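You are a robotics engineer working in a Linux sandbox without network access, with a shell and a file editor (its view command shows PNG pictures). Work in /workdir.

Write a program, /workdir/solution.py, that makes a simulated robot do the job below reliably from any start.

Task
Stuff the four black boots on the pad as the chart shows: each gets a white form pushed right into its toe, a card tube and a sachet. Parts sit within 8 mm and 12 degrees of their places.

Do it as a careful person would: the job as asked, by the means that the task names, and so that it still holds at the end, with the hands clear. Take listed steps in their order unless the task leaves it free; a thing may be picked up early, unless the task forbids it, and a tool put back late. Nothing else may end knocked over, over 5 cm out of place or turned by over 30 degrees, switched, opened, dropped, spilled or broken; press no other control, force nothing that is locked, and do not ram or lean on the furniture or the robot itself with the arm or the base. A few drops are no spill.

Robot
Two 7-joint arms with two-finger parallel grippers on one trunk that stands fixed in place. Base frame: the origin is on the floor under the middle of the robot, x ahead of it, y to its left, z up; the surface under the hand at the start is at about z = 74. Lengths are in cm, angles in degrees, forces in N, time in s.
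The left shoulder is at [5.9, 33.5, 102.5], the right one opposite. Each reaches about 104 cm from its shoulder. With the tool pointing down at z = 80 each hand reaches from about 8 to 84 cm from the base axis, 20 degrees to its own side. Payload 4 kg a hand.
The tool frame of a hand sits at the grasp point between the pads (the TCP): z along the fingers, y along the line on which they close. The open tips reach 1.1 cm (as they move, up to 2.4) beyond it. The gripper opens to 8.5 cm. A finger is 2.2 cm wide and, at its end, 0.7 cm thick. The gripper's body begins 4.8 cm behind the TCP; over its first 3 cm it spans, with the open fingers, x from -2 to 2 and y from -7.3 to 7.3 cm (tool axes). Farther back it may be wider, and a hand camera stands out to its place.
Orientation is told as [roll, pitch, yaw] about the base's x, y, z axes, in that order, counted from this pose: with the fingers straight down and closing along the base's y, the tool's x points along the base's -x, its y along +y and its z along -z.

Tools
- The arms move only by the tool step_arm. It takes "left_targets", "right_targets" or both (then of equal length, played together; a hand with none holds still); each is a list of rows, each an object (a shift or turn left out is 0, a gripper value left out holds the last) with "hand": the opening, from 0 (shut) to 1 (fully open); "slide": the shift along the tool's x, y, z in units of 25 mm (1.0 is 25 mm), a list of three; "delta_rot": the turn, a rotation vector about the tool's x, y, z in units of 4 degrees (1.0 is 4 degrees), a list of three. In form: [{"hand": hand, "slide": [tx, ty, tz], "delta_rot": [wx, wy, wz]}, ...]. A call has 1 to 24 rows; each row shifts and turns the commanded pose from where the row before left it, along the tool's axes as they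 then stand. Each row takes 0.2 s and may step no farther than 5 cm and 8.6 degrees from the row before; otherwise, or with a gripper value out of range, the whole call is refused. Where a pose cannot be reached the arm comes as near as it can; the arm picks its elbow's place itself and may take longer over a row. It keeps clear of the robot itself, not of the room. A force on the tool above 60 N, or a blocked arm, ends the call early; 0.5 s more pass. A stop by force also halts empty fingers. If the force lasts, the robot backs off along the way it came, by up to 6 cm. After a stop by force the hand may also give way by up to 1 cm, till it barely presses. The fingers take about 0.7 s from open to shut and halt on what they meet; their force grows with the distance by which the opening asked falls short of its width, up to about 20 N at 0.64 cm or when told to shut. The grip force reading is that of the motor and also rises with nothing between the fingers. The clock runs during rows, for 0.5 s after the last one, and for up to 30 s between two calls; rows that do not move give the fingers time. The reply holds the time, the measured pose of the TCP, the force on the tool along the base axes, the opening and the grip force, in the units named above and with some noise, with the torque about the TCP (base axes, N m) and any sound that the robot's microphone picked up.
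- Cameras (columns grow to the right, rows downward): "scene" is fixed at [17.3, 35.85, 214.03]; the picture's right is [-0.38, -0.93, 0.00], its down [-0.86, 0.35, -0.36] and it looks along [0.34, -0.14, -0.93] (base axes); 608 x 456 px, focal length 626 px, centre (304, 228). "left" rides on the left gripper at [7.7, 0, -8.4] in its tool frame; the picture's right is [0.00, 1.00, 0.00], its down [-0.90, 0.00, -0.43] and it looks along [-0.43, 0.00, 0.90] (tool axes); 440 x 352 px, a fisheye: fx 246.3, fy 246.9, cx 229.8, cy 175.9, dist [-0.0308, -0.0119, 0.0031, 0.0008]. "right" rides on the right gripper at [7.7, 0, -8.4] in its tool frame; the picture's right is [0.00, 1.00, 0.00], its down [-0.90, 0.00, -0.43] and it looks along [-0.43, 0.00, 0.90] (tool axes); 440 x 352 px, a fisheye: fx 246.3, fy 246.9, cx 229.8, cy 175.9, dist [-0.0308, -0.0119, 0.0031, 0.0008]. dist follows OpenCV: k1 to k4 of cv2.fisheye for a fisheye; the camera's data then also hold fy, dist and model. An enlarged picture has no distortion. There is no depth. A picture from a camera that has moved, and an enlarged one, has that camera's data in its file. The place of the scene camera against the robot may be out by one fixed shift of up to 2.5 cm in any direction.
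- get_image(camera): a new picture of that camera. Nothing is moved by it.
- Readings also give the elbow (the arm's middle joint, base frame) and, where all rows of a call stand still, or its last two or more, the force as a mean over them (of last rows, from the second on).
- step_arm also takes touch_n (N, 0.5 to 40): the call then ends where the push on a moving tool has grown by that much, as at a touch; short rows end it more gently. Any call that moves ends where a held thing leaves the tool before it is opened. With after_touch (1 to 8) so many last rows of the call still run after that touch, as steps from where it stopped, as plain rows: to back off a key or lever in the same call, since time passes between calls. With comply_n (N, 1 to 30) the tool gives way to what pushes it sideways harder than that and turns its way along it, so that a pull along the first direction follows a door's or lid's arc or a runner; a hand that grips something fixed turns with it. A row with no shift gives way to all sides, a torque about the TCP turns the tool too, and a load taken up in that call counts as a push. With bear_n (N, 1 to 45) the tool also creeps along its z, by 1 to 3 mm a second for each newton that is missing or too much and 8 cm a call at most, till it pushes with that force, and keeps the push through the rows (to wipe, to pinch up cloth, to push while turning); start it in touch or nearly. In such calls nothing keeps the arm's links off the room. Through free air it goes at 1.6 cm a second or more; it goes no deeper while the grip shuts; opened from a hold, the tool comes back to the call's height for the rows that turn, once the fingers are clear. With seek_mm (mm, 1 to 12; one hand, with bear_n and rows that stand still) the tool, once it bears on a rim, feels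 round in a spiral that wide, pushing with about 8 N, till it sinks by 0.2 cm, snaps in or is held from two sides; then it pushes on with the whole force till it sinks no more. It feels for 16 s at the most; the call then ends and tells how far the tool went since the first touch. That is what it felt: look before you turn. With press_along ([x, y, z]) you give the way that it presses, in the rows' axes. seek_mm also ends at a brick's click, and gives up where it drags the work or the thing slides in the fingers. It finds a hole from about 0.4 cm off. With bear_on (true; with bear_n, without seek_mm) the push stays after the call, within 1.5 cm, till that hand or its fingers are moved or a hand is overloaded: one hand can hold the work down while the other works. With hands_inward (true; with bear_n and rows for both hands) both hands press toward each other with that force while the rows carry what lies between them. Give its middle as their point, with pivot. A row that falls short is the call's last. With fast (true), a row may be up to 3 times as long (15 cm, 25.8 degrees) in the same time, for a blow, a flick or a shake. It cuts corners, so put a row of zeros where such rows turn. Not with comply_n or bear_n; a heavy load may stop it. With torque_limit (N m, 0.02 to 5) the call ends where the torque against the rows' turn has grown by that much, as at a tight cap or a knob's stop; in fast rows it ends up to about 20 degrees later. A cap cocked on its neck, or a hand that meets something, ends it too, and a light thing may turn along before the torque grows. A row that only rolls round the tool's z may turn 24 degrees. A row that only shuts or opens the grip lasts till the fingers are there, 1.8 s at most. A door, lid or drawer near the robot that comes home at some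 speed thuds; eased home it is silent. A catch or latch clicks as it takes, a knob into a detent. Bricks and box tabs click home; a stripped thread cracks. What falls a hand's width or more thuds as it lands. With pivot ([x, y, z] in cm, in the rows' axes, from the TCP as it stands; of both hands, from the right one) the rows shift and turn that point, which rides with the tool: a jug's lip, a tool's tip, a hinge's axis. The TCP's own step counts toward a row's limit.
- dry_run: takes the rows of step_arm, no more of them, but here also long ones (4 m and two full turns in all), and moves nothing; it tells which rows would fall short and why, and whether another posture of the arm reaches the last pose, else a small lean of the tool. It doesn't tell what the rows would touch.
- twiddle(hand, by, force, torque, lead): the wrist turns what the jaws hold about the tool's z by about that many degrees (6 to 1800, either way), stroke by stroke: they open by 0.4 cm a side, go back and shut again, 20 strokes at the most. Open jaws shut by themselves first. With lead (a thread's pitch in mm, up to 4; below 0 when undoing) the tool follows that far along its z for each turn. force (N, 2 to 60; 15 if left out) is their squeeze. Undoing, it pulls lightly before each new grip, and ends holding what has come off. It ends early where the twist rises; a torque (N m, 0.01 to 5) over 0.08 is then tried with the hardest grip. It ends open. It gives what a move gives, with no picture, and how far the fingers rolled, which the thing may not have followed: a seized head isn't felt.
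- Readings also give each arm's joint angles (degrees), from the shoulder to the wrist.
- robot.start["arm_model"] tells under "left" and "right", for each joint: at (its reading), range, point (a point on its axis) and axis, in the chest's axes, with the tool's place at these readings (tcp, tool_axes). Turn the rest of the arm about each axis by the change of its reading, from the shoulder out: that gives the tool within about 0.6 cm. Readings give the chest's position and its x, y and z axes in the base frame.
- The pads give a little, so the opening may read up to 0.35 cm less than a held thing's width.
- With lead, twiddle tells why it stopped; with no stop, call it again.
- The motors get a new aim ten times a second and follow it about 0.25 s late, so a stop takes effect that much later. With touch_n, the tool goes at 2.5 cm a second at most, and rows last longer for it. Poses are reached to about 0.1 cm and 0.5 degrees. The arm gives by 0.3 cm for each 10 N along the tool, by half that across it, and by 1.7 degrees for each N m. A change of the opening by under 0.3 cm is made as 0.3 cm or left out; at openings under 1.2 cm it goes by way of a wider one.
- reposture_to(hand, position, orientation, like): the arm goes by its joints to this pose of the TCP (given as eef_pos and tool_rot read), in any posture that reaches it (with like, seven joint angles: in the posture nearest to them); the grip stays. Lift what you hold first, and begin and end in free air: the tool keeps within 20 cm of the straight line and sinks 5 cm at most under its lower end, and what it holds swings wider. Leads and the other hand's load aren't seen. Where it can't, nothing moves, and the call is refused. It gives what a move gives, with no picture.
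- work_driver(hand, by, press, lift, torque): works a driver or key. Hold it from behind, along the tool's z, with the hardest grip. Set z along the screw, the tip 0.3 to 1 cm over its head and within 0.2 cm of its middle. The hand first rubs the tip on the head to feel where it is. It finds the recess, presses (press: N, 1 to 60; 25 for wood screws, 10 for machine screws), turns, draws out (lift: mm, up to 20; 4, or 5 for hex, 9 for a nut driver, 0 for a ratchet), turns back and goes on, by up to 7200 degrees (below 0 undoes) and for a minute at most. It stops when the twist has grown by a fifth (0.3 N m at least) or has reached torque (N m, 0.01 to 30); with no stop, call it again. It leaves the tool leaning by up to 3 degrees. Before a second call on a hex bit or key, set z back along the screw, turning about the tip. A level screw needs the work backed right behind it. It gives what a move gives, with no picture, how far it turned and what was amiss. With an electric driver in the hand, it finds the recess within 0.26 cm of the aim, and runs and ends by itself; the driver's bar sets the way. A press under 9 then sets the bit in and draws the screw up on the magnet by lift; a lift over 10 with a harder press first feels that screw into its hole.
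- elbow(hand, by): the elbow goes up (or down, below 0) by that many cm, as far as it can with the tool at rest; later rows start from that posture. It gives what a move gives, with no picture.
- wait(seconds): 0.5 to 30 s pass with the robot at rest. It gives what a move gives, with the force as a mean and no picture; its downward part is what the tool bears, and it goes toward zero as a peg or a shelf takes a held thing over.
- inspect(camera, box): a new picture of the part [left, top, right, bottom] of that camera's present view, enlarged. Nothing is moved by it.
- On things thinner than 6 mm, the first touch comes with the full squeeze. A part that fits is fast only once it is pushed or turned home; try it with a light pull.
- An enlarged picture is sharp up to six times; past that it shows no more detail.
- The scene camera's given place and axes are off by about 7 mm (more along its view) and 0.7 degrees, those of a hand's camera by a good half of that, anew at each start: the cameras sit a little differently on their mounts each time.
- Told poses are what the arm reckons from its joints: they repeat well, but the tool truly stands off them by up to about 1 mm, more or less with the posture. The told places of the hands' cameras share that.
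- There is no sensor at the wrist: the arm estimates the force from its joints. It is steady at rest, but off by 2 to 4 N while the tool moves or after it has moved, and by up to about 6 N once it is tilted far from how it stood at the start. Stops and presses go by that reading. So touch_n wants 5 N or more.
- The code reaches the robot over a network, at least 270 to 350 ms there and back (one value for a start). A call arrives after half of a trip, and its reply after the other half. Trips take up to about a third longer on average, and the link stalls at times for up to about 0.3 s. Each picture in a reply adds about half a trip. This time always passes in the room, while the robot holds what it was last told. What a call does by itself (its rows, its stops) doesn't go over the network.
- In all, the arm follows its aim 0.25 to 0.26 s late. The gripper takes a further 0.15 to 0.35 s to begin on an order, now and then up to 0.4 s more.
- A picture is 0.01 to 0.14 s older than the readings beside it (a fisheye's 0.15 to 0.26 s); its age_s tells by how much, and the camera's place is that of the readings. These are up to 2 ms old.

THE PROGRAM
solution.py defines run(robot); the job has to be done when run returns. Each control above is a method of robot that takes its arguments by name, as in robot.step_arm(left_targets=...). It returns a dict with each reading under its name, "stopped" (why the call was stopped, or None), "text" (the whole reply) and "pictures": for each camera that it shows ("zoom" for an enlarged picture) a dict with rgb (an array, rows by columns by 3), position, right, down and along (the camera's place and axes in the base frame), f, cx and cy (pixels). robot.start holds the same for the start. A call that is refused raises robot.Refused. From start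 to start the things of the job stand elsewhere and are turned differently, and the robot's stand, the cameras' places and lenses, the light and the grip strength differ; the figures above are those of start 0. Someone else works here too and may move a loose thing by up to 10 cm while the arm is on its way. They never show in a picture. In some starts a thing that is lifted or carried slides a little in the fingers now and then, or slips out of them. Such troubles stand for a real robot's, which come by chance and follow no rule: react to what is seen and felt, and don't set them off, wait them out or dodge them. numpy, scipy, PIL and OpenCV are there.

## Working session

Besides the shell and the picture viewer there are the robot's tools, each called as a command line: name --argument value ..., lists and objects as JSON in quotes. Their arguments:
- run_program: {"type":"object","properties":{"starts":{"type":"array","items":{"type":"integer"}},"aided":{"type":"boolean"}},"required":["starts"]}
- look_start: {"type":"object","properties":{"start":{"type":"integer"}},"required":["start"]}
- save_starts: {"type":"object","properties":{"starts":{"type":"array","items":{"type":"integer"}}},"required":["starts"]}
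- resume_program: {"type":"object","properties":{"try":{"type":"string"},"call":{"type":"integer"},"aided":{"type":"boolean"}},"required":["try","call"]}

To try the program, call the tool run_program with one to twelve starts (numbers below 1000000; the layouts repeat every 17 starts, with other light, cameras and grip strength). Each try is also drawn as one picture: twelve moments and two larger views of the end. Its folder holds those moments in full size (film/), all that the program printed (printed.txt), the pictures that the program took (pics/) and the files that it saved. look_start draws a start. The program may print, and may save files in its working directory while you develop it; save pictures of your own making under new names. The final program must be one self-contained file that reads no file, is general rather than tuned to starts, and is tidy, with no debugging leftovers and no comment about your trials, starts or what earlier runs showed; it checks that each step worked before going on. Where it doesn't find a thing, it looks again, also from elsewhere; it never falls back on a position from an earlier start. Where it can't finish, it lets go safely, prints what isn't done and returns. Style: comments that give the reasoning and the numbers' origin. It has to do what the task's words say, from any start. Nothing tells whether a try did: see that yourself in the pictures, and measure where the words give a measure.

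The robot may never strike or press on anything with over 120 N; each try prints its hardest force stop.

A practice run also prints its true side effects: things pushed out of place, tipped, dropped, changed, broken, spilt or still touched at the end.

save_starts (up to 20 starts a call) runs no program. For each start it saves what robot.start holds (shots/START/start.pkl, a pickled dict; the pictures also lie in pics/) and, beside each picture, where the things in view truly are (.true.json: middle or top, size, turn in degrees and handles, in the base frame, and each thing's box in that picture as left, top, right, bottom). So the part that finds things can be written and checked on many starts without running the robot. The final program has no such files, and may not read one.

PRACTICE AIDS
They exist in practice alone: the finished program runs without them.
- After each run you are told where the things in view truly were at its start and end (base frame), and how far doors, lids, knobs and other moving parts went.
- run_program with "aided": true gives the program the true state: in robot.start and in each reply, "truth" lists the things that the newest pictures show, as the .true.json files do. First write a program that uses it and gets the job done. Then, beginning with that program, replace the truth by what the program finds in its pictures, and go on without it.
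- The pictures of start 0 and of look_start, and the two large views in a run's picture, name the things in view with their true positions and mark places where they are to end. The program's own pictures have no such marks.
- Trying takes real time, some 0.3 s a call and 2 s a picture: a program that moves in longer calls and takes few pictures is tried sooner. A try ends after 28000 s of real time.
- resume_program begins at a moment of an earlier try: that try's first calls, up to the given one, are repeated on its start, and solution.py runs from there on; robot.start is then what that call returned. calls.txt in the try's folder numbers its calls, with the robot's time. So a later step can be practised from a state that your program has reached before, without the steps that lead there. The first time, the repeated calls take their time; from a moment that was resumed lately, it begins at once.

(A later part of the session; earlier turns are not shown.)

```bash
cd /workdir && sed -n 330,620p src/h_job.py
```

```text
        elif x < HOME:
            self.push_form(boot, x)
        else:
            return True

    def bring_form(self, boot):
        arm, way = self.left, [boot.form_at(*station) for station in WAY_IN]

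        def merit(form, grip):
            M = form.pose @ grip.pose
            poses = [M @ shift(z=-back) for back in (0, 3, 6, 10)] + [up(4, M), up(11, M)]
            inside = arm.slack([F @ grip.pose for F in way[1:]]).min()
            taking = self.merit(arm, poses, grip.opening, self.columns(form), 1.5)
            return min(taking, inside, 4) - self.dislike(arm, grip) - form.centre[0] / 50  # the nearest goes first

        forms = self.known(Form)
        choices = [(merit(form, grip), form, grip) for form in forms if form.upright for grip in TONGUE_GRIPS]
        best, form, grip = max(choices, key=first, default=(-99, forms[0], None))
        if best < -12:
            return self.right_form(form)
        form.grip = grip
        self.approach(self.use(arm), form, lambda M: M @ shift(z=-10), form)
        self.take(arm, form, 6)
        self.carry(arm, arm.travel(arm.within_reach(way[0] @ grip.pose), then=[F @ grip.pose for F in way[1:]]))
        self.check_hold(arm, boot, (0.15, 0, 0, 0, 5, 0), 0)
        self.carry(arm, arm.move(way[1] @ inv(form.in_hand), step=1.5))
        self.lead_form(arm, boot, WAY_IN[2:])

    def lead_form(self, arm, boot, stations):
        """Lead the held form down through the stations and let go. From the last of WAY_IN it slides on by itself."""
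        form = arm.load
        for _ in range(2):  # the force estimate is rough, so a mere brush with the lining can end the first go
            way = [boot.form_at(*station) @ inv(form.in_hand) for station in lower(stations, arm.aim @ form.in_hand)]
            arrived = arm.move(*way, step=0.5, angle=3, touch_n=8)
            self.carry(arm, True)
            if arrived:
                break
        arm.let_go()
        arm.move(arm.aim @ shift(z=-3), up(3, arm.aim @ shift(z=-6)), step=0.8)

    def unstick_form(self, boot, view):
        """A form that slips or is let go early sticks in the shaft. It is taken again and led on."""
        arm = self.left
        form = boot.stuck_form([view, self.look_at(put(boot.pose, (-14, 0, 91)), 21, [arm])])
        rest = lower(WAY_IN, form.pose)

        def choice(grip, stations, room):
            M = form.pose @ grip.pose
            poses = [M @ shift(z=-5), M] + [boot.form_at(*station) @ grip.pose for station in stations]
            return self.merit(arm, poses, grip.opening, room, 0.3) - self.dislike(arm, grip), grip, stations

        # A tongue that leans far out over the toe may be out of reach. The form is then first tipped back by a wall.
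        best, form.grip, stations = max((choice(grip, rest, self.columns(boot)) for grip in TONGUE_GRIPS), key=first)
        if best < -2 and (steep := [(x, z, pitch) for x, z, pitch in rest if pitch > 50]):
            best, form.grip, stations = max((choice(grip, steep, self.columns()) for grip in WALL_GRIPS), key=first)
        require(best > -12, "the arm does not get at the form in the boot")
        self.tried.append((arm, form.grip))
        goal = form.pose @ form.grip.pose
        require(arm.travel(goal @ shift(z=-5), 3.2, [goal]), "the arm was stopped")
        self.take(arm, form, 0)
        self.lead_form(arm, boot, stations)

    def right_form(self, form):
        """Take a form that has fallen over, or lies awkwardly, by its rear edge and set it on its feet, nose first."""
        room, takes = self.columns(form), []
        for arm, grip in itertools.product(self.arms, WALL_GRIPS):
            poses = [form.pose @ grip.pose @ shift(z=-back) for back in (0, 3, 7)]
            taking = self.merit(arm, poses + [up(12, poses[0])], grip.opening, room, 0.8)
            takes.append((taking - self.dislike(arm, grip), arm, grip))
        # Places where the forms are laid out, those with the most room beside them first.
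        places = [self.pad @ shift(x, y, TABLE) for x in range(-10, 15, 4) for y in range(32, 49, 4)]
        places.sort(key=lambda M: -clearance([up(5, M)], Form.hull, room + (0, 0, 0, 99), self.wall))
        # With its tip on the table it falls back on its feet from up to 67 degrees.
        goals = [(pitch / 8, M @ shift(7.9, 0, 0.8) @ spin(yaw * Z) @ spin(pitch * Y) @ shift(-7.9, 0, -0.5))
                 for M in places[:4] for yaw in (0, -20, 20) for pitch in (10, 20, 30, 40, 50)]
        plans = []
        for taking, arm, grip in sorted(takes, key=first)[-16:]:
            for dislike, M in goals:
                poses = [M @ grip.pose, up(8, M @ grip.pose), M @ grip.pose @ shift(z=-5)]
                placing = self.merit(arm, poses, 3.2, room, 1.5)
                plans.append((min(taking, 3) + min(placing, 3) - dislike, min(taking, placing), arm, grip, M))
        _, least, arm, form.grip, M = max(plans, key=first)
        if least < -8:
            self.forget(form)  # it may have been made out wrongly
            raise Lost("no arm gets at the form")
        self.approach(self.use(arm), form, lambda M: M @ shift(z=-7), form)
        self.take(arm, form, 8)
        goal = M @ form.grip.pose
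        self.carry(arm, arm.travel(up(5, goal), then=[goal]))
        arm.move(goal, step=0.5, touch_n=7)
        arm.let_go(3.2)
        arm.move(arm.aim @ shift(z=-5), step=1)
        form.pose = M
        self.rummage(form.centre, Form)

    def push_form(self, boot, x):
        """The fingers go down behind the tongue, at x, and push it forward, leaning so as to clear the mouth.

        Their way is given as the x and z of their tips in the boot's frame, and their lean toward the toe.
        """
        arm = self.working
        if x > -10.1:
            gap, start = 0, max(x - 1.5, -10.9)
            lean = max(-21, 5.3 * (start + 6.3))
            way = [(start + 0.3, 95, 0.6 * lean), (start, 91, lean), (start, tongue_height(x) - 0.9, lean)]
            way += [(a, np.interp(a, (-10.5, -6.5, -4.9), (86.8, 85.5, 85.3)), min(9, 5.3 * (a + 6.2)))
                    for a in np.linspace(start + 0.8, -4.85, 5)]
            way += [(-5.3, 85.8, 5), (-6, 95, 3)]
        else:  # It has rocked back and sticks in the heel, 1 cm from the wall. One finger fits in and draws it free.
            gap = 2.4
            way = [(-10.6, 95, -15), (-11.3, 91, -21), (-11.45, 86.1, -21),
                   (-10.5, 86.5, -21), (-9.5, 87.2, -18), (-9.8, 95, -10)]
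        tip = shift(0, 0, tip_reach(gap))
        way = max(([boot.pose @ shift(a, 0, z) @ spin(-lean * Y) @ shift(gap / 2) @ spin(roll * Z) @ DOWN @ inv(tip)
                    for a, z, lean in way] for roll in (90, -90)), key=lambda poses: arm.slack(poses).min())
        require(arm.travel(way[0], gap, way[1:]), "the arm was stopped")
        arm.move(*way[1:3], step=0.6, touch_n=7)
        if arm.pose[2, 3] < way[2][2, 3] + 1.2:  # else the fingers have come down on something
            arm.move(*way[3:-2], step=0.4, angle=3)
            arm.move(way[-2], step=1)
        arm.move(way[-1], step=1)

    # ------------------------------------------------------------ step 3: the tube

    def tube_step(self, boot):
        if perched := [tube for tube in self.at_hand(Tube) if tube.centre[2] > 87]:  # it hides the boots that it is on
            return self.lay_out(perched)
        boot.tube = boot.see_tube(self.inspect(boot))
        if not self.on_mark(boot):
            return False
        if boot.tube is None:
            self.bring_tube(boot)
        elif norm((boot.tube.pose - boot.pose @ HEEL)[:2, 3]) > 0.45:
            self.shift_tube(boot)
        else:
            return True

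    @staticmethod
    def heel_goals(boot):
        return [(0, boot.pose @ HEEL @ spin(yaw * Z)) for yaw in YAWS]

    def bring_tube(self, boot):
        tubes = self.known(Tube)
        try:
            arm, tube, place = self.plan(tubes, TUBE_GRIPS, self.heel_goals(boot), (12, 18), 0.8)
        except Lost:
            return self.lay_out(tubes)
        self.approach(arm, tube, lambda M: up(5, M), tube)
        self.take(arm, tube, 4)
        aside = shift(*-6 * unit(place[:3, 0] * (1, 1, 0)))  # lets the camera see the boot's mouth past the tube
        self.carry(arm, arm.travel(arm.within_reach(aside @ up(19, place)), then=[up(18, place), place]))
        self.check_hold(arm, boot, (0.4, 0.15, 0.4, 0, 4, 0), 0.6)
        self.stand_tube(arm, boot, [18 * Z, 15 * Z])

    def lay_out(self, tubes):
        """A tube that cannot go straight to a boot is taken as it can be, and stood or else laid down in the open."""
        lying = resting(TUBE_OUT + 0.2, 0, -90) @ shift(z=-8)
        places = [self.pad @ shift(x, y) for x in range(0, 21, 4) for y in range(-46, -33, 4)]
        room = self.columns(tubes[0]) + (0, 0, 0, 99)
        place = max(places, key=lambda M: clearance([up(5, M @ lying)], Tube.hull, room, self.wall) - M[0, 3] / 20)
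        goals = [(dislike, place @ rest @ spin(yaw * Z))
                 for dislike, rest in ((0, resting(0.1)), (2, lying)) for yaw in YAWS]
        arm, tube, goal = self.plan(tubes, TUBE_GRIPS + WAIST_GRIPS, goals, (8, 8), 0.3)
        self.approach(arm, tube, lambda M: up(7, M), tube)
        self.take(arm, tube, 8)
        self.carry(arm, arm.travel(up(4, goal), then=[goal]))
        arm.move(goal, step=0.5, touch_n=7)
        arm.let_go()
        arm.move(up(6, arm.aim), step=1)
        self.rummage(place[:3, 3], Tube)

    def shift_tube(self, boot, by_way_of=(0.2 * Z,)):
        """Lift the tube just off the insole and stand it on its place anew."""
        tube = boot.tube
        arm, _, place = self.plan([tube], TUBE_GRIPS, self.heel_goals(boot), (5, 5), 0.8)
        require(arm.travel(up(4, tube.pose @ tube.grip.pose), 7.5, [tube.pose @ tube.grip.pose]), "the arm was stopped")
        self.take(arm, tube, 0.2)
        self.stand_tube(arm, boot, by_way_of)

    def stand_tube(self, arm, boot, by_way_of):
        """Lead the held tube through these offsets from its place on the heel, and put it down under the last."""
        held, goal = arm.aim @ arm.load.in_hand, boot.pose @ HEEL
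        square = spin(np.degrees(np.cross(held[:3, 2], goal[:3, 2])))
        place = shift(*goal[:3, 3]) @ square @ shift(*-held[:3, 3]) @ arm.aim
        self.carry(arm, arm.move(*[shift(*offset) @ place for offset in by_way_of], step=1.5))
        place = shift(*by_way_of[-1][:2]) @ place
        arm.move(up(0.05, place), step=0.5, touch_n=7)
        self.carry(arm, arm.pose[2, 3] < place[2, 3] + 1.2)  # it may have slid down in the fingers by this much
        arm.let_go()
        arm.move(up(4, arm.aim), step=1.2)

    # ------------------------------------------------------------ step 4: the sachet

    def sachet_step(self, boot):
        if not self.tube_step(boot):
            return False
        zoom = self.working.zoom(put(boot.tube.pose, 4.5 * Z))
        if not boot.has_sachet(zoom):
            self.bring_sachet(boot)
        elif (aside := boot.sachet_lean(zoom)) is not None and boot.nudges < 4:
            self.right_sachet(boot, unit(aside))
        else:
            high = boot.tube.pose[2, 3] > HEEL[2, 3] + 0.6
            boot.flaw = "its tube stands high" if high else None if aside is None else "its sachet leans"
            return True

    def right_sachet(self, boot, aside):
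        """Stand up a sachet that leans on the wall, by moving the tube until its hollow takes one of the edges.

        The tube goes to and fro along the sachet's width, within its play in the boot. It rises as it goes, which
        keeps the sachet's corner from sticking and draws its top up. It stays 2 mm back, where it props that edge.
        """
        boot.nudges += 1
        ahead = np.cross(aside, Z) * np.sign(np.cross(aside, Z) @ boot.pose[:3, 0])
        corners = [0.15 * Z, 0.95 * ahead + 2.8 * Z, 1.15 * ahead + 0.15 * Z, 0.4 * ahead + 0.15 * Z,
                   -0.15 * ahead + 2.8 * Z, -0.2 * ahead + 0.15 * Z]
        self.shift_tube(boot, np.vstack([np.linspace(a, b, 10) for a, b in zip(corners, corners[1:])]))

    def bring_sachet(self, boot):
        if not self.at_hand(Sachet):
            rack = self.known(Rack)[0]
            view = self.look_at(rack.centre, 26, [self.right])
            self.find_again(rack, view)
            self.loose += rack.sachets(view)
        # Those that have been dropped come last, when the others are out of their way, and each gets two tries in turn.
        sachets = sorted(self.known(Sachet), key=lambda sachet: -sachet.score)
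        sachets = [sachet for sachet in sachets if sachet.racked] or [sachets[len(self.tried) // 2 % len(sachets)]]
        lies = abs(sachets[0].pose[2, 1]) > 0.5
        # Let go with its width along the boot and its edge at the front wall, which slopes under it, it slides
        # down in the wall's hollow and stays upright. Held by its edges it goes less deep, and may have to lean.
        top = put(boot.tube.pose, TUBE_LONG * Z)
        ways = [(1.5, lean) for lean in (0, -8, -16)] if lies else [(2.5, 0)]
        goals = [(abs((yaw + 90) % 180 - 90) / 10 - lean / 4,
                  flat(*top, heading(boot.pose) + yaw) @ spin(lean * X) @ shift(z=-depth))
                 for yaw in YAWS for depth, lean in ways]
        arm, sachet, drop = self.plan(sachets, EDGE_GRIPS if lies else FACE_GRIPS, goals, (7, 7), 0.1)
        # On the way to its faces the camera sees only a sachet's edge, so the rack is the landmark.
        landmark = self.known(Rack)[0] if sachet.racked else sachet if lies else None
        self.approach(arm, sachet, lambda M: up(6, M), landmark)
        self.take(arm, sachet, 6)
        self.carry(arm, arm.travel(up(5, drop), then=[drop]))
        tube = boot.see_tube(arm.look().behind(put(arm.pose @ sachet.in_hand, sachet.hull)))
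        require(tube or drop[2, 2] > -cos(20), "the tube is not where it was")  # fingers that come aslant hide it
        drop = shift(*(put((tube or boot.tube).pose, TUBE_LONG * Z) - top) * (1, 1, 0)) @ drop
        self.carry(arm, arm.move(up(4.5, drop), step=1))
        self.carry(arm, arm.move(drop, shift(*0.14 * boot.pose[:3, 0]) @ drop, step=0.4, touch_n=6))
        arm.let_go()
        boot.served = True
        arm.move(up(5, arm.aim), step=1.5)

    # ------------------------------------------------------------ the whole

    def persist(self, step, *boot):
        """A step looks, and acts on what it sees. It is repeated until the look shows that it is done."""
        troubles, self.tried = 0, []
        for _ in range(16):
            self.sought = None
            try:
                if step(*boot):
                    return True
            except self.mishaps as trouble:
                print(f"Trouble: {trouble}.")
                troubles += 1
                with contextlib.suppress(*self.mishaps):
                    self.recover()
                if troubles == 5 or isinstance(trouble, Lost):
                    break
        return False

    def run(self):
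        undone = []
        if not self.persist(self.take_stock):
            undone.append("all of it: the boots were not found")
        boots = [] if undone else list(self.boots)
        # The sachets come twice: the second round is a last look at each boot, its tube and its sachet.
        for name, step, order in (("form", self.form_step, 1), ("tube", self.tube_step, 1),
                                  ("sachet", self.sachet_step, -1), ("last check", self.sachet_step, 1)):
            # A boot that fails gets another go after the others: what was in the way may be gone by then.
            for boot in [boot for boot in boots[::order] if not self.persist(step, boot)]:
                if not self.persist(step, boot):
                    undone.append(f"boot {self.boots.index(boot) + 1} from the left, from the {name} on")
                    boots.remove(boot)
        undone += [f"boot {self.boots.index(boot) + 1} from the left, {boot.flaw}" for boot in boots if boot.flaw]
        with contextlib.suppress(*self.mishaps):
            self.working.park()
        print("Not done: " + "; ".join(undone) + "." if undone else "Done: each boot has its form, tube and sachet.")


def run(robot):
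    Job(robot).run()
```

```bash
cd /workdir && cat src/a_a_doc.py src/a_base.py src/b_arm.py src/g_grips.py
```

```text
"""Stuff four boots: a form into each toe, a card tube on each heel, a sachet down each tube.

Everything is found in the hand cameras' pictures, by fitting the things' outlines to the edges there. Each step
looks, acts on what it sees and looks again, until the look shows that it is done; so a slip, a miss or a thing
that has been moved only costs another round. Units: cm, degrees, N.

From the top down: poses, the hand's outline, an arm, pictures, the things' shapes, the things, grips, the job.
"""
import contextlib
import copy
import itertools
from typing import NamedTuple

import cv2
import numpy as np
from scipy.interpolate import PchipInterpolator
from scipy.ndimage import gaussian_filter, map_coordinates
from scipy.optimize import least_squares
from scipy.spatial.transform import Rotation

TABLE = 74.0  # the height of its top, as told
X, Y, Z = np.eye(3)
YAWS = sorted(range(-165, 181, 15), key=abs)  # the least turn comes first and so wins a tie


class Trouble(Exception):
    """A step did not work out."""


class Lost(Trouble):
    """A step cannot be done, so trying again is of no use."""


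def require(condition, complaint):
    if not condition:
        raise Trouble(complaint)


def first(choice):
    return choice[0]


# ---------------------------------------------------------------- poses (4 x 4, cm)

def pose(R=np.eye(3), p=(0, 0, 0)):
    M = np.eye(4)
    M[:3, :3], M[:3, 3] = R, p
    return M


def shift(x=0.0, y=0.0, z=0.0):
    return pose(p=(x, y, z))


def spin(rotvec):
    """A turn by a rotation vector in degrees."""
    return pose(Rotation.from_rotvec(rotvec, degrees=True).as_matrix())


def flat(x, y, z, yaw):
    return shift(x, y, z) @ spin(yaw * Z)


def up(height, M):
    return shift(z=height) @ M


def turn_of(M):
    return Rotation.from_matrix(M[:3, :3]).as_rotvec(degrees=True)


def heading(M):
    return np.degrees(np.arctan2(M[1, 0], M[0, 0]))


def inv(M):
    return np.linalg.inv(M)


def put(M, points):
    """Points given in the frame M, in the frame that M is given in."""
    return np.asarray(points, float) @ M[:3, :3].T + M[:3, 3]


def norm(v):
    return np.linalg.norm(v, axis=-1)


def unit(v):
    return v / (norm(v)[..., None] + 1e-12)


def dot(a, b):
    return (a * b).sum(-1)


def cos(deg):
    return np.cos(np.radians(deg))


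def sin(deg):
    return np.sin(np.radians(deg))


def acos(c):
    return np.degrees(np.arccos(np.clip(c, -1, 1)))


def axes_along(z, y):
    """Axes with this z, and a y as near to the given one as can be."""
    y = unit(y - dot(y, z) * z)
    return np.c_[np.cross(y, z), y, z]


def blend(A, B, s):
    """The pose at the fraction s of the way from A to B."""
    M = A @ spin(s * turn_of(inv(A) @ B))
    M[:3, 3] = (1 - s) * A[:3, 3] + s * B[:3, 3]
    return M


def subdivide(poses, step, angle):
    """The poses after the first, with more between them so that no stride exceeds step and angle."""
    out = []
    for A, B in zip(poses, poses[1:]):
        D = inv(A) @ B
        n = max(1, int(np.ceil(max(norm(D[:3, 3]) / step, norm(turn_of(D)) / angle))))
        out += [blend(A, B, (i + 1) / n) for i in range(n)]
    return out


DOWN = spin(180 * Y)  # the tool at roll = pitch = yaw = 0; its camera is then on the robot's side


def pointing(azimuth, tilt):
    """The tool tilted from straight down toward the azimuth, the camera on its upper side."""
    return spin(azimuth * Z) @ spin(-tilt * Y) @ spin(180 * Z) @ DOWN


# ---------------------------------------------------------------- the hand and the room

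OPEN = 8.5  # the widest gap, as told
CLEAR = 96.5  # carrying height of the lowest point: the boots' pull tabs end at 94.1


def tip_reach(gap):
    """How far the fingertips stand beyond the TCP: they swing on 5.7 cm links, 2.4 cm when shut."""
    return 2.4 - 5.68 + np.sqrt(5.7 ** 2 - (gap / 2 - 0.61) ** 2)


def hand_points(gap):
    """Points on the hand's outline in the tool frame, measured in pictures of the gripper."""
    g, r = gap / 2, tip_reach(gap)
    knee = 6.35 + 0.22 * g
    finger = [(1.1, g + 0.65, r), (1.1, g + 1.3, r - 1.1), (1.1, g + 1.3, r - 3.7), (1.95, g + 2.9, r - 4.7),
              (1.4, knee, -6.6), (2.0, 4.2, -8.5), (3.0, 3.0, -14)]
    lines = [finger, [(1.1, g, r), (1.1, g, r - 3.7), (2.0, 1.0, -4.8), (2.0, 0, -4.8)]]
    points = [np.linspace(a, b, 5) * (sx, sy, 1) for line in lines for a, b in zip(line, line[1:])
              for sx in (-1, 1) for sy in (-1, 1)]
    points.append(list(itertools.product((-5.7, 4.5, 7, 9.7), (-2, 0, 2), (-7, -9.5, -12))))  # camera and its mount
    points.append([(5 * cos(a), 5 * sin(a), z) for a in range(0, 360, 45) for z in range(-36, -14, 3)])  # wrist
    return np.vstack(points)


def clearance(poses, points, columns, wall):
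    """Least distance of points that ride on the poses from the table, the wall and columns (x, y, radius, top)."""
    P = np.vstack([put(M, points) for M in poses])
    least = min(P[:, 2].min() - TABLE, wall - P[:, 0].max())
    P = P[P[:, 2] < 104]  # the tallest column is the chart, up to 101
    if len(P):
        C = columns[((columns[:, :2] > P[:, :2].min(0) - 8) & (columns[:, :2] < P[:, :2].max(0) + 8)).all(1)]
        aside = np.hypot(P[:, None, 0] - C[:, 0], P[:, None, 1] - C[:, 1]) - C[:, 2]
        least = np.maximum(aside, P[:, None, 2] - C[:, 3]).min(initial=least)
    return least


# ---------------------------------------------------------------- an arm

UPPER, FORE, WRIST = 42.1, 31.45, 31.0  # link lengths, from the arm model


class Arm:
    """An arm with its hand and camera: moves to poses in the base frame, and ways there that it can follow."""

    def __init__(self, robot, side):
        self.robot, self.side = robot, side
        joint = np.array(robot.start["arm_model"][side]["point"]) + robot.start["chest position"]
        self.shoulder = np.r_[joint[0, :2], joint[1, 2]]
        self.note(robot.start)
        self.aim = self.pose  # rows count from the commanded pose, so it is tracked here
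        self.outward = 1 if side == "left" else -1
        self.calibration = ()
        self.load = self.view = None

    def note(self, reply):
        place, angles, self.gap, self.elbow, self.joints = (
            reply[f"{self.side}_{name}"] for name in ("eef_pos", "tool_rot", "finger_gap", "elbow", "joint angles"))
        self.pose = pose(Rotation.from_euler("xyz", angles, degrees=True).as_matrix(), place) @ DOWN
        self.stopped = reply["stopped"]

    def as_view(self, picture):
        # The camera's place is reckoned from the tool's, since it is the tool that has to meet what is seen.
        return View({**picture, "position": put(self.pose, CAMERA[:3, 3])}, self.gap, *self.calibration)

    def look(self):
        self.view = self.as_view(self.robot.get_image(camera=self.side)["pictures"][self.side])
        return self.view

    def zoom(self, point):
        """The last view again, enlarged 5.5 times round a point."""
        u, v = self.view.project(point).round().astype(int).tolist()
        reply = self.robot.inspect(camera=self.side, box=[u - 40, v - 32, u + 40, v + 32])
        return self.as_view(reply["pictures"]["zoom"])

    def slack(self, poses, roll=True):
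        """Degrees to spare at the tightest joint for each pose, with the elbow swung up to 45 degrees aside."""
        M = np.asarray(poses)[..., None, :, :]
        t = M[..., :3, 2]
        v = M[..., :3, 3] - WRIST * t - self.shoulder
        d, e = norm(v), unit(v)
        lift = acos((UPPER ** 2 + d ** 2 - FORE ** 2) / (2 * UPPER * d))[..., None]
        above = unit(Z - e * e[..., 2:])
        swing = np.arange(-45, 46, 15)[:, None]
        upper = cos(lift) * e + sin(lift) * (cos(swing) * above + sin(swing) * np.cross(e, above))
        fore = unit(v - UPPER * upper)
        bend = acos((d ** 2 - UPPER ** 2 - FORE ** 2) / (2 * UPPER * FORE))
        # Joint 4 ends at 145 and loses its grip on the distance near 0, joint 6 ends at 117, joint 7 at 175.
        spare = np.minimum(np.minimum(bend - 20, 141 - bend), 113 - acos(dot(fore, t)))
        spare = np.where(d > UPPER + FORE, -20 - d + UPPER + FORE, spare)
        if roll:
            hinge = unit(np.cross(fore, t))
            hinge *= np.where(dot(hinge, np.cross(upper, fore)) < 0, -1, 1)[..., None]
            spare = np.minimum(spare, 168 - acos(-dot(hinge, M[..., :3, 1])))
        return (spare - 0.1 * abs(swing[:, 0])).max(-1)

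    def rows(self, poses):
        """The steps from pose to pose, in the rows' units of 2.5 cm and 4 degrees."""
        steps = [inv(A) @ B for A, B in zip([self.aim] + poses, poses)]
        return [{"slide": list(D[:3, 3] / 2.5), "delta_rot": list(turn_of(D) / 4)} for D in steps]

    def move(self, *goals, step=4.0, angle=7.5, gap=None, **options):
        """Go through the goals in straight lines; False if the move was stopped."""
        poses = subdivide([self.aim, *goals], step, angle)
        for i in range(0, len(poses), 24):  # a call takes 24 rows
            part = poses[i:i + 24]
            rows = self.rows(part)
            if gap is not None:
                rows[0]["hand"] = min(1.0, gap / OPEN)
            self.note(self.robot.step_arm(**{f"{self.side}_targets": rows}, **options))
            short = norm(self.pose[:3, 3] - part[-1][:3, 3]) > 1.5  # more than the arm gives under 40 N
            if self.stopped or short:
                self.aim = self.pose
                return False
            self.aim = blend(part[-1], self.pose, 0.3)  # bleeds off any error in the tracked aim
        return True

    def grip(self, gap):
        self.note(self.robot.step_arm(**{f"{self.side}_targets": [{"hand": min(1.0, gap / OPEN)}]}))

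    def let_go(self, gap=None):
        self.grip(gap or self.load.grip.release)
        self.load = None

    def would_reach(self, poses):
        keep = np.unique(np.linspace(0, len(poses) - 1, 24).round().astype(int))
        try:
            reply = self.robot.dry_run(**{f"{self.side}_targets": self.rows([poses[i] for i in keep])})
        except self.robot.Refused:
            return False
        return "fall short" not in reply["text"]

    def within_reach(self, M, spare=0):
        """The pose, slid toward or away from the shoulder by as little as brings it within reach."""
        out = unit((M[:3, 3] - WRIST * M[:3, 2] - self.shoulder) * (1, 1, 0))
        tries = np.repeat(M[None], 61, 0)
        tries[:, :3, 3] += np.array(sorted(range(-40, 21), key=abs))[:, None] * out
        return tries[np.argmax(self.slack(tries, roll=False) >= spare)]

    def route(self, A, B, body, extra_turn=0):
        """Two legs: up from A till the body is above everything and across; then down to B."""
        def raised(M):
            return up(max(0, CLEAR - put(M, body)[:, 2].min()), M)

        axis = np.cross(A[:3, 2], B[:3, 2])
        swing = unit(axis) * np.degrees(np.arctan2(norm(axis), A[:3, 2] @ B[:3, 2]))
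        twist = turn_of(inv(spin(swing) @ A) @ B)[2]
        twist -= extra_turn * np.sign(twist)
        a, b = raised(A)[:3, 3], raised(B)[:3, 3]
        n = int(max(norm(b - a) / 4, np.hypot(norm(swing), twist) / 7.5)) + 2
        across = [raised(pose((spin(s * swing) @ A @ spin(s * twist * Z))[:3, :3], a + s * (b - a)))
                  for s in np.linspace(0, 1, n)]
        # The pose at the top comes twice: the arm follows a row late and would otherwise cut that corner.
        over = [self.within_reach(M) for M in subdivide([A, across[0]], 3, 7.5) + across]
        down = [self.within_reach(M) for M in subdivide([across[-1], B], 3, 7.5)[:-1]]
        return (over, down + [B]) if down else (over + [B],)

    @property
    def turned_over(self):
        """Whether the wrist is twisted half round and bent backward. It then soon runs into its limits."""
        return abs(self.joints[4]) > 90 and self.joints[5] < -15

    def unwind(self, goal):
        """Go by the joints to high above the goal, into a posture with the shoulder and the wrist unwound."""
        def high(M):
            return self.within_reach(up(max(0, 117 - M[2, 3]), M))  # it may sink by 5 and swing a load of 16

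        self.move(high(self.aim))
        if self.turned_over:
            # reposture_to may refuse the way out of that, so rows turn the wrist's three joints back. The tool
            # swings out ahead in this, so the wrist is first drawn in, away from the wall.
            self.move(shift(*((38, self.shoulder[1]) - put(self.aim, -WRIST * Z)[:2])) @ self.aim)
            twist, bend, roll = np.multiply(self.joints[4:], (self.outward, 1, self.outward))
            wrist = shift(*put(self.aim, -WRIST * Z))
            fore = unit(wrist[:3, 3] - self.elbow)
            hinge = unit(np.cross(self.aim[:3, 2], fore))
            if self.turned_over and wrist[0, 3] < 42:
                self.move(*[high(wrist @ spin(-s * twist * fore) @ spin(s * (60 - bend) * hinge) @ inv(wrist)
                                 @ self.aim @ spin(-s * roll * Z)) for s in np.linspace(0, 1, 24)])
        M = high(goal)
        angles = Rotation.from_matrix((M @ inv(DOWN))[:3, :3]).as_euler("xyz", degrees=True)
        x, y, _ = M[:3, 3] - self.shoulder
        like = [-self.outward * np.degrees(np.arctan2(y, x)), 20, 0, 60, 0, 100, 0]  # the elbow up, toward the tool
        with contextlib.suppress(self.robot.Refused):
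            self.note(self.robot.reposture_to(hand=self.side, position=list(M[:3, 3]), orientation=list(angles),
                                              like=like))
        self.aim = self.pose

    def finds_way(self, goal, gap=None, then=()):
        """A way over the top of everything to a posture from which the poses in then are in reach too, or None."""
        body = hand_points(self.gap if gap is None else gap)
        if self.load:
            body = np.vstack([body, put(self.load.in_hand, self.load.hull)])
        ahead = shift(42, self.shoulder[1]) @ pointing(0, 0)  # the upper arm is upright there, so it unwinds freely
        # A shoulder that has swung over the top goes on toward joint 1's end, where reposture_to finds no way out.
        wound_up = self.turned_over or abs(self.joints[0]) > 100 and self.joints[1] < -30
        for start in (ahead, goal) if wound_up and not self.load else (None, ahead, goal):
            if start is not None:
                self.unwind(start)
            for extra_turn in (0, 360):
                way = self.route(self.aim, goal, body, extra_turn)
                if self.would_reach(sum(way, []) + subdivide([goal, *then], 3, 7.5)):
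                    return way

    def follow(self, way, gap=None):
        for leg in way:
            if not self.move(*leg, step=4.6, angle=8.2, gap=gap):  # a row may be 5 cm and 8.6 degrees long
                return False
            if self.elbow[0] > 20 and self.elbow[2] < 116:  # over the table: it must not come down to the chart's top
                self.note(self.robot.elbow(hand=self.side, by=20))
        return True

    def travel(self, goal, gap=None, then=()):
        """Go to the goal over the top of everything; False if the move was stopped."""
        way = self.finds_way(goal, gap, then)
        require(way, f"the {self.side} arm finds no way to {goal[:3, 3].round()}")
        return self.follow(way, gap)

    def park(self):
        """Out to its own side, elbow and all."""
        rest = shift(42, 66 * self.outward, 117) @ pointing(40 * self.outward, 10)
        self.travel(rest, None if self.load else OPEN)
        self.unwind(rest)


# ---------------------------------------------------------------- grips

class Grip(NamedTuple):
    pose: np.ndarray  # of the tool in the thing's frame
    opening: float  # the gap to come with
    squeeze: float  # the gap asked for
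    widths: tuple  # between which the gap reads when the thing is held
    release: float  # the gap to let go with
    dislike: float = 0  # in units of merit


def pinch(M, opening=2.6, dislike=0):
    """A firm hold on a thin wall, with the pads 2 cm over its edge; M lies 1 cm inside of that edge."""
    return Grip(M @ shift(z=-1.4), opening, 0, (0.05, 1.3), 1.6, dislike)  # a flat wall reads 0.12, a curved one 0.7


def tongue_pinch(roll, lean, side):
    """A form's tongue is part of a cylinder that slopes by 44 degrees. The fingers come from behind and aside."""
    along, out = np.array([cos(44), 0, -sin(44)]), np.array([sin(44), 0, cos(44)])
    normal, round_ = cos(roll) * out + sin(roll) * Y, cos(roll) * Y - sin(roll) * out
    middle = np.array([-7.9, 0, 9.45]) - 3.9 * out + 3.65 * normal + (lean / 90 + cos(lean)) * along
    return pose(axes_along(cos(lean) * along - sin(lean) * round_, side * normal), middle)


def wall_pinch(i, lean, side):
    """Anywhere on the form's rear edge, at its point i."""
    normal, edge = FORM_NORMALS[0, i], unit(FORM[0, i + 1] - FORM[0, i - 1])
    inward = unit(np.cross(edge, normal) * np.sign(np.cross(edge, normal)[0]))
    return pose(axes_along(cos(lean) * inward + sin(lean) * edge, side * normal), FORM[0, i] + inward)


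TONGUE_GRIPS = [pinch(tongue_pinch(*angles), dislike=0.7 * k) for k, angles in
                enumerate(((18, 30, -1), (20, 35, -1), (15, 25, -1), (20, 40, -1), (18, 30, 1), (20, 35, 1)))]
WALL_GRIPS = [pinch(wall_pinch(i, lean, side), 3.2, abs(lean) / 25)
              for i in (1, 2, 4, 7, 10, 20, 23, 26, 28, 29) for lean in range(-45, 46, 15) for side in (-1, 1)]
# A tube stands 2 cm out of a boot, so the pads go just under its end. Asking for 0.4 cm less than its width gives
# about 11 N. The steep tilts serve for a tube that lies.
TUBE_GRIPS = [Grip(shift(z=15.3) @ pointing(0, tilt) @ shift(z=-0.85), 8, 5.1, (5.18, 5.9), 6.8, abs(tilt - 20) / 15)
              for tilt in (20, 10, 30, 40, 0, 50, 58, -50, -58)]
WAIST_GRIPS = [Grip(shift(z=z) @ pointing(0, tilt) @ shift(z=-0.3), 7, 5.1, (5.18, 5.9), 6.8, abs(z - 8) / 4)
               for z in (8, 11.5, 15) for tilt in (90, 70, 110, -90, -70, -110)]
# By the front of its mouth a boot hangs about level, and the inner finger passes a tube.
BOOT_GRIPS = [pinch(shift(-0.8, 0, 91) @ pointing(azimuth, tilt), 3.4) for tilt in (0, 15, 30) for azimuth in (90, -90)]
# A sachet is taken by its faces. The steep tilts serve for one that stands on a long edge.
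FACE_GRIPS = [Grip(shift(z=4.3) @ pointing(0, tilt) @ shift(z=-1.4), 3, 0, (0.4, 1.2), 1.8, tilt / 8)
              for tilt in (0, 15, 30, 45, 60)]
# One that lies flat is taken lightly by its edges, with the fingers aslant and their corners 1 mm over the ground.
EDGE_GRIPS = [Grip(shift(0, 0.28, 4.5) @ pointing(90, tilt) @ spin(180 * Z) @ shift(1.1, 0, -tip_reach(4)),
                   5.4, 3.6, (3.68, 4.4), 5, abs(tilt - 50) / 10) for tilt in (50, 40, 60)]
```

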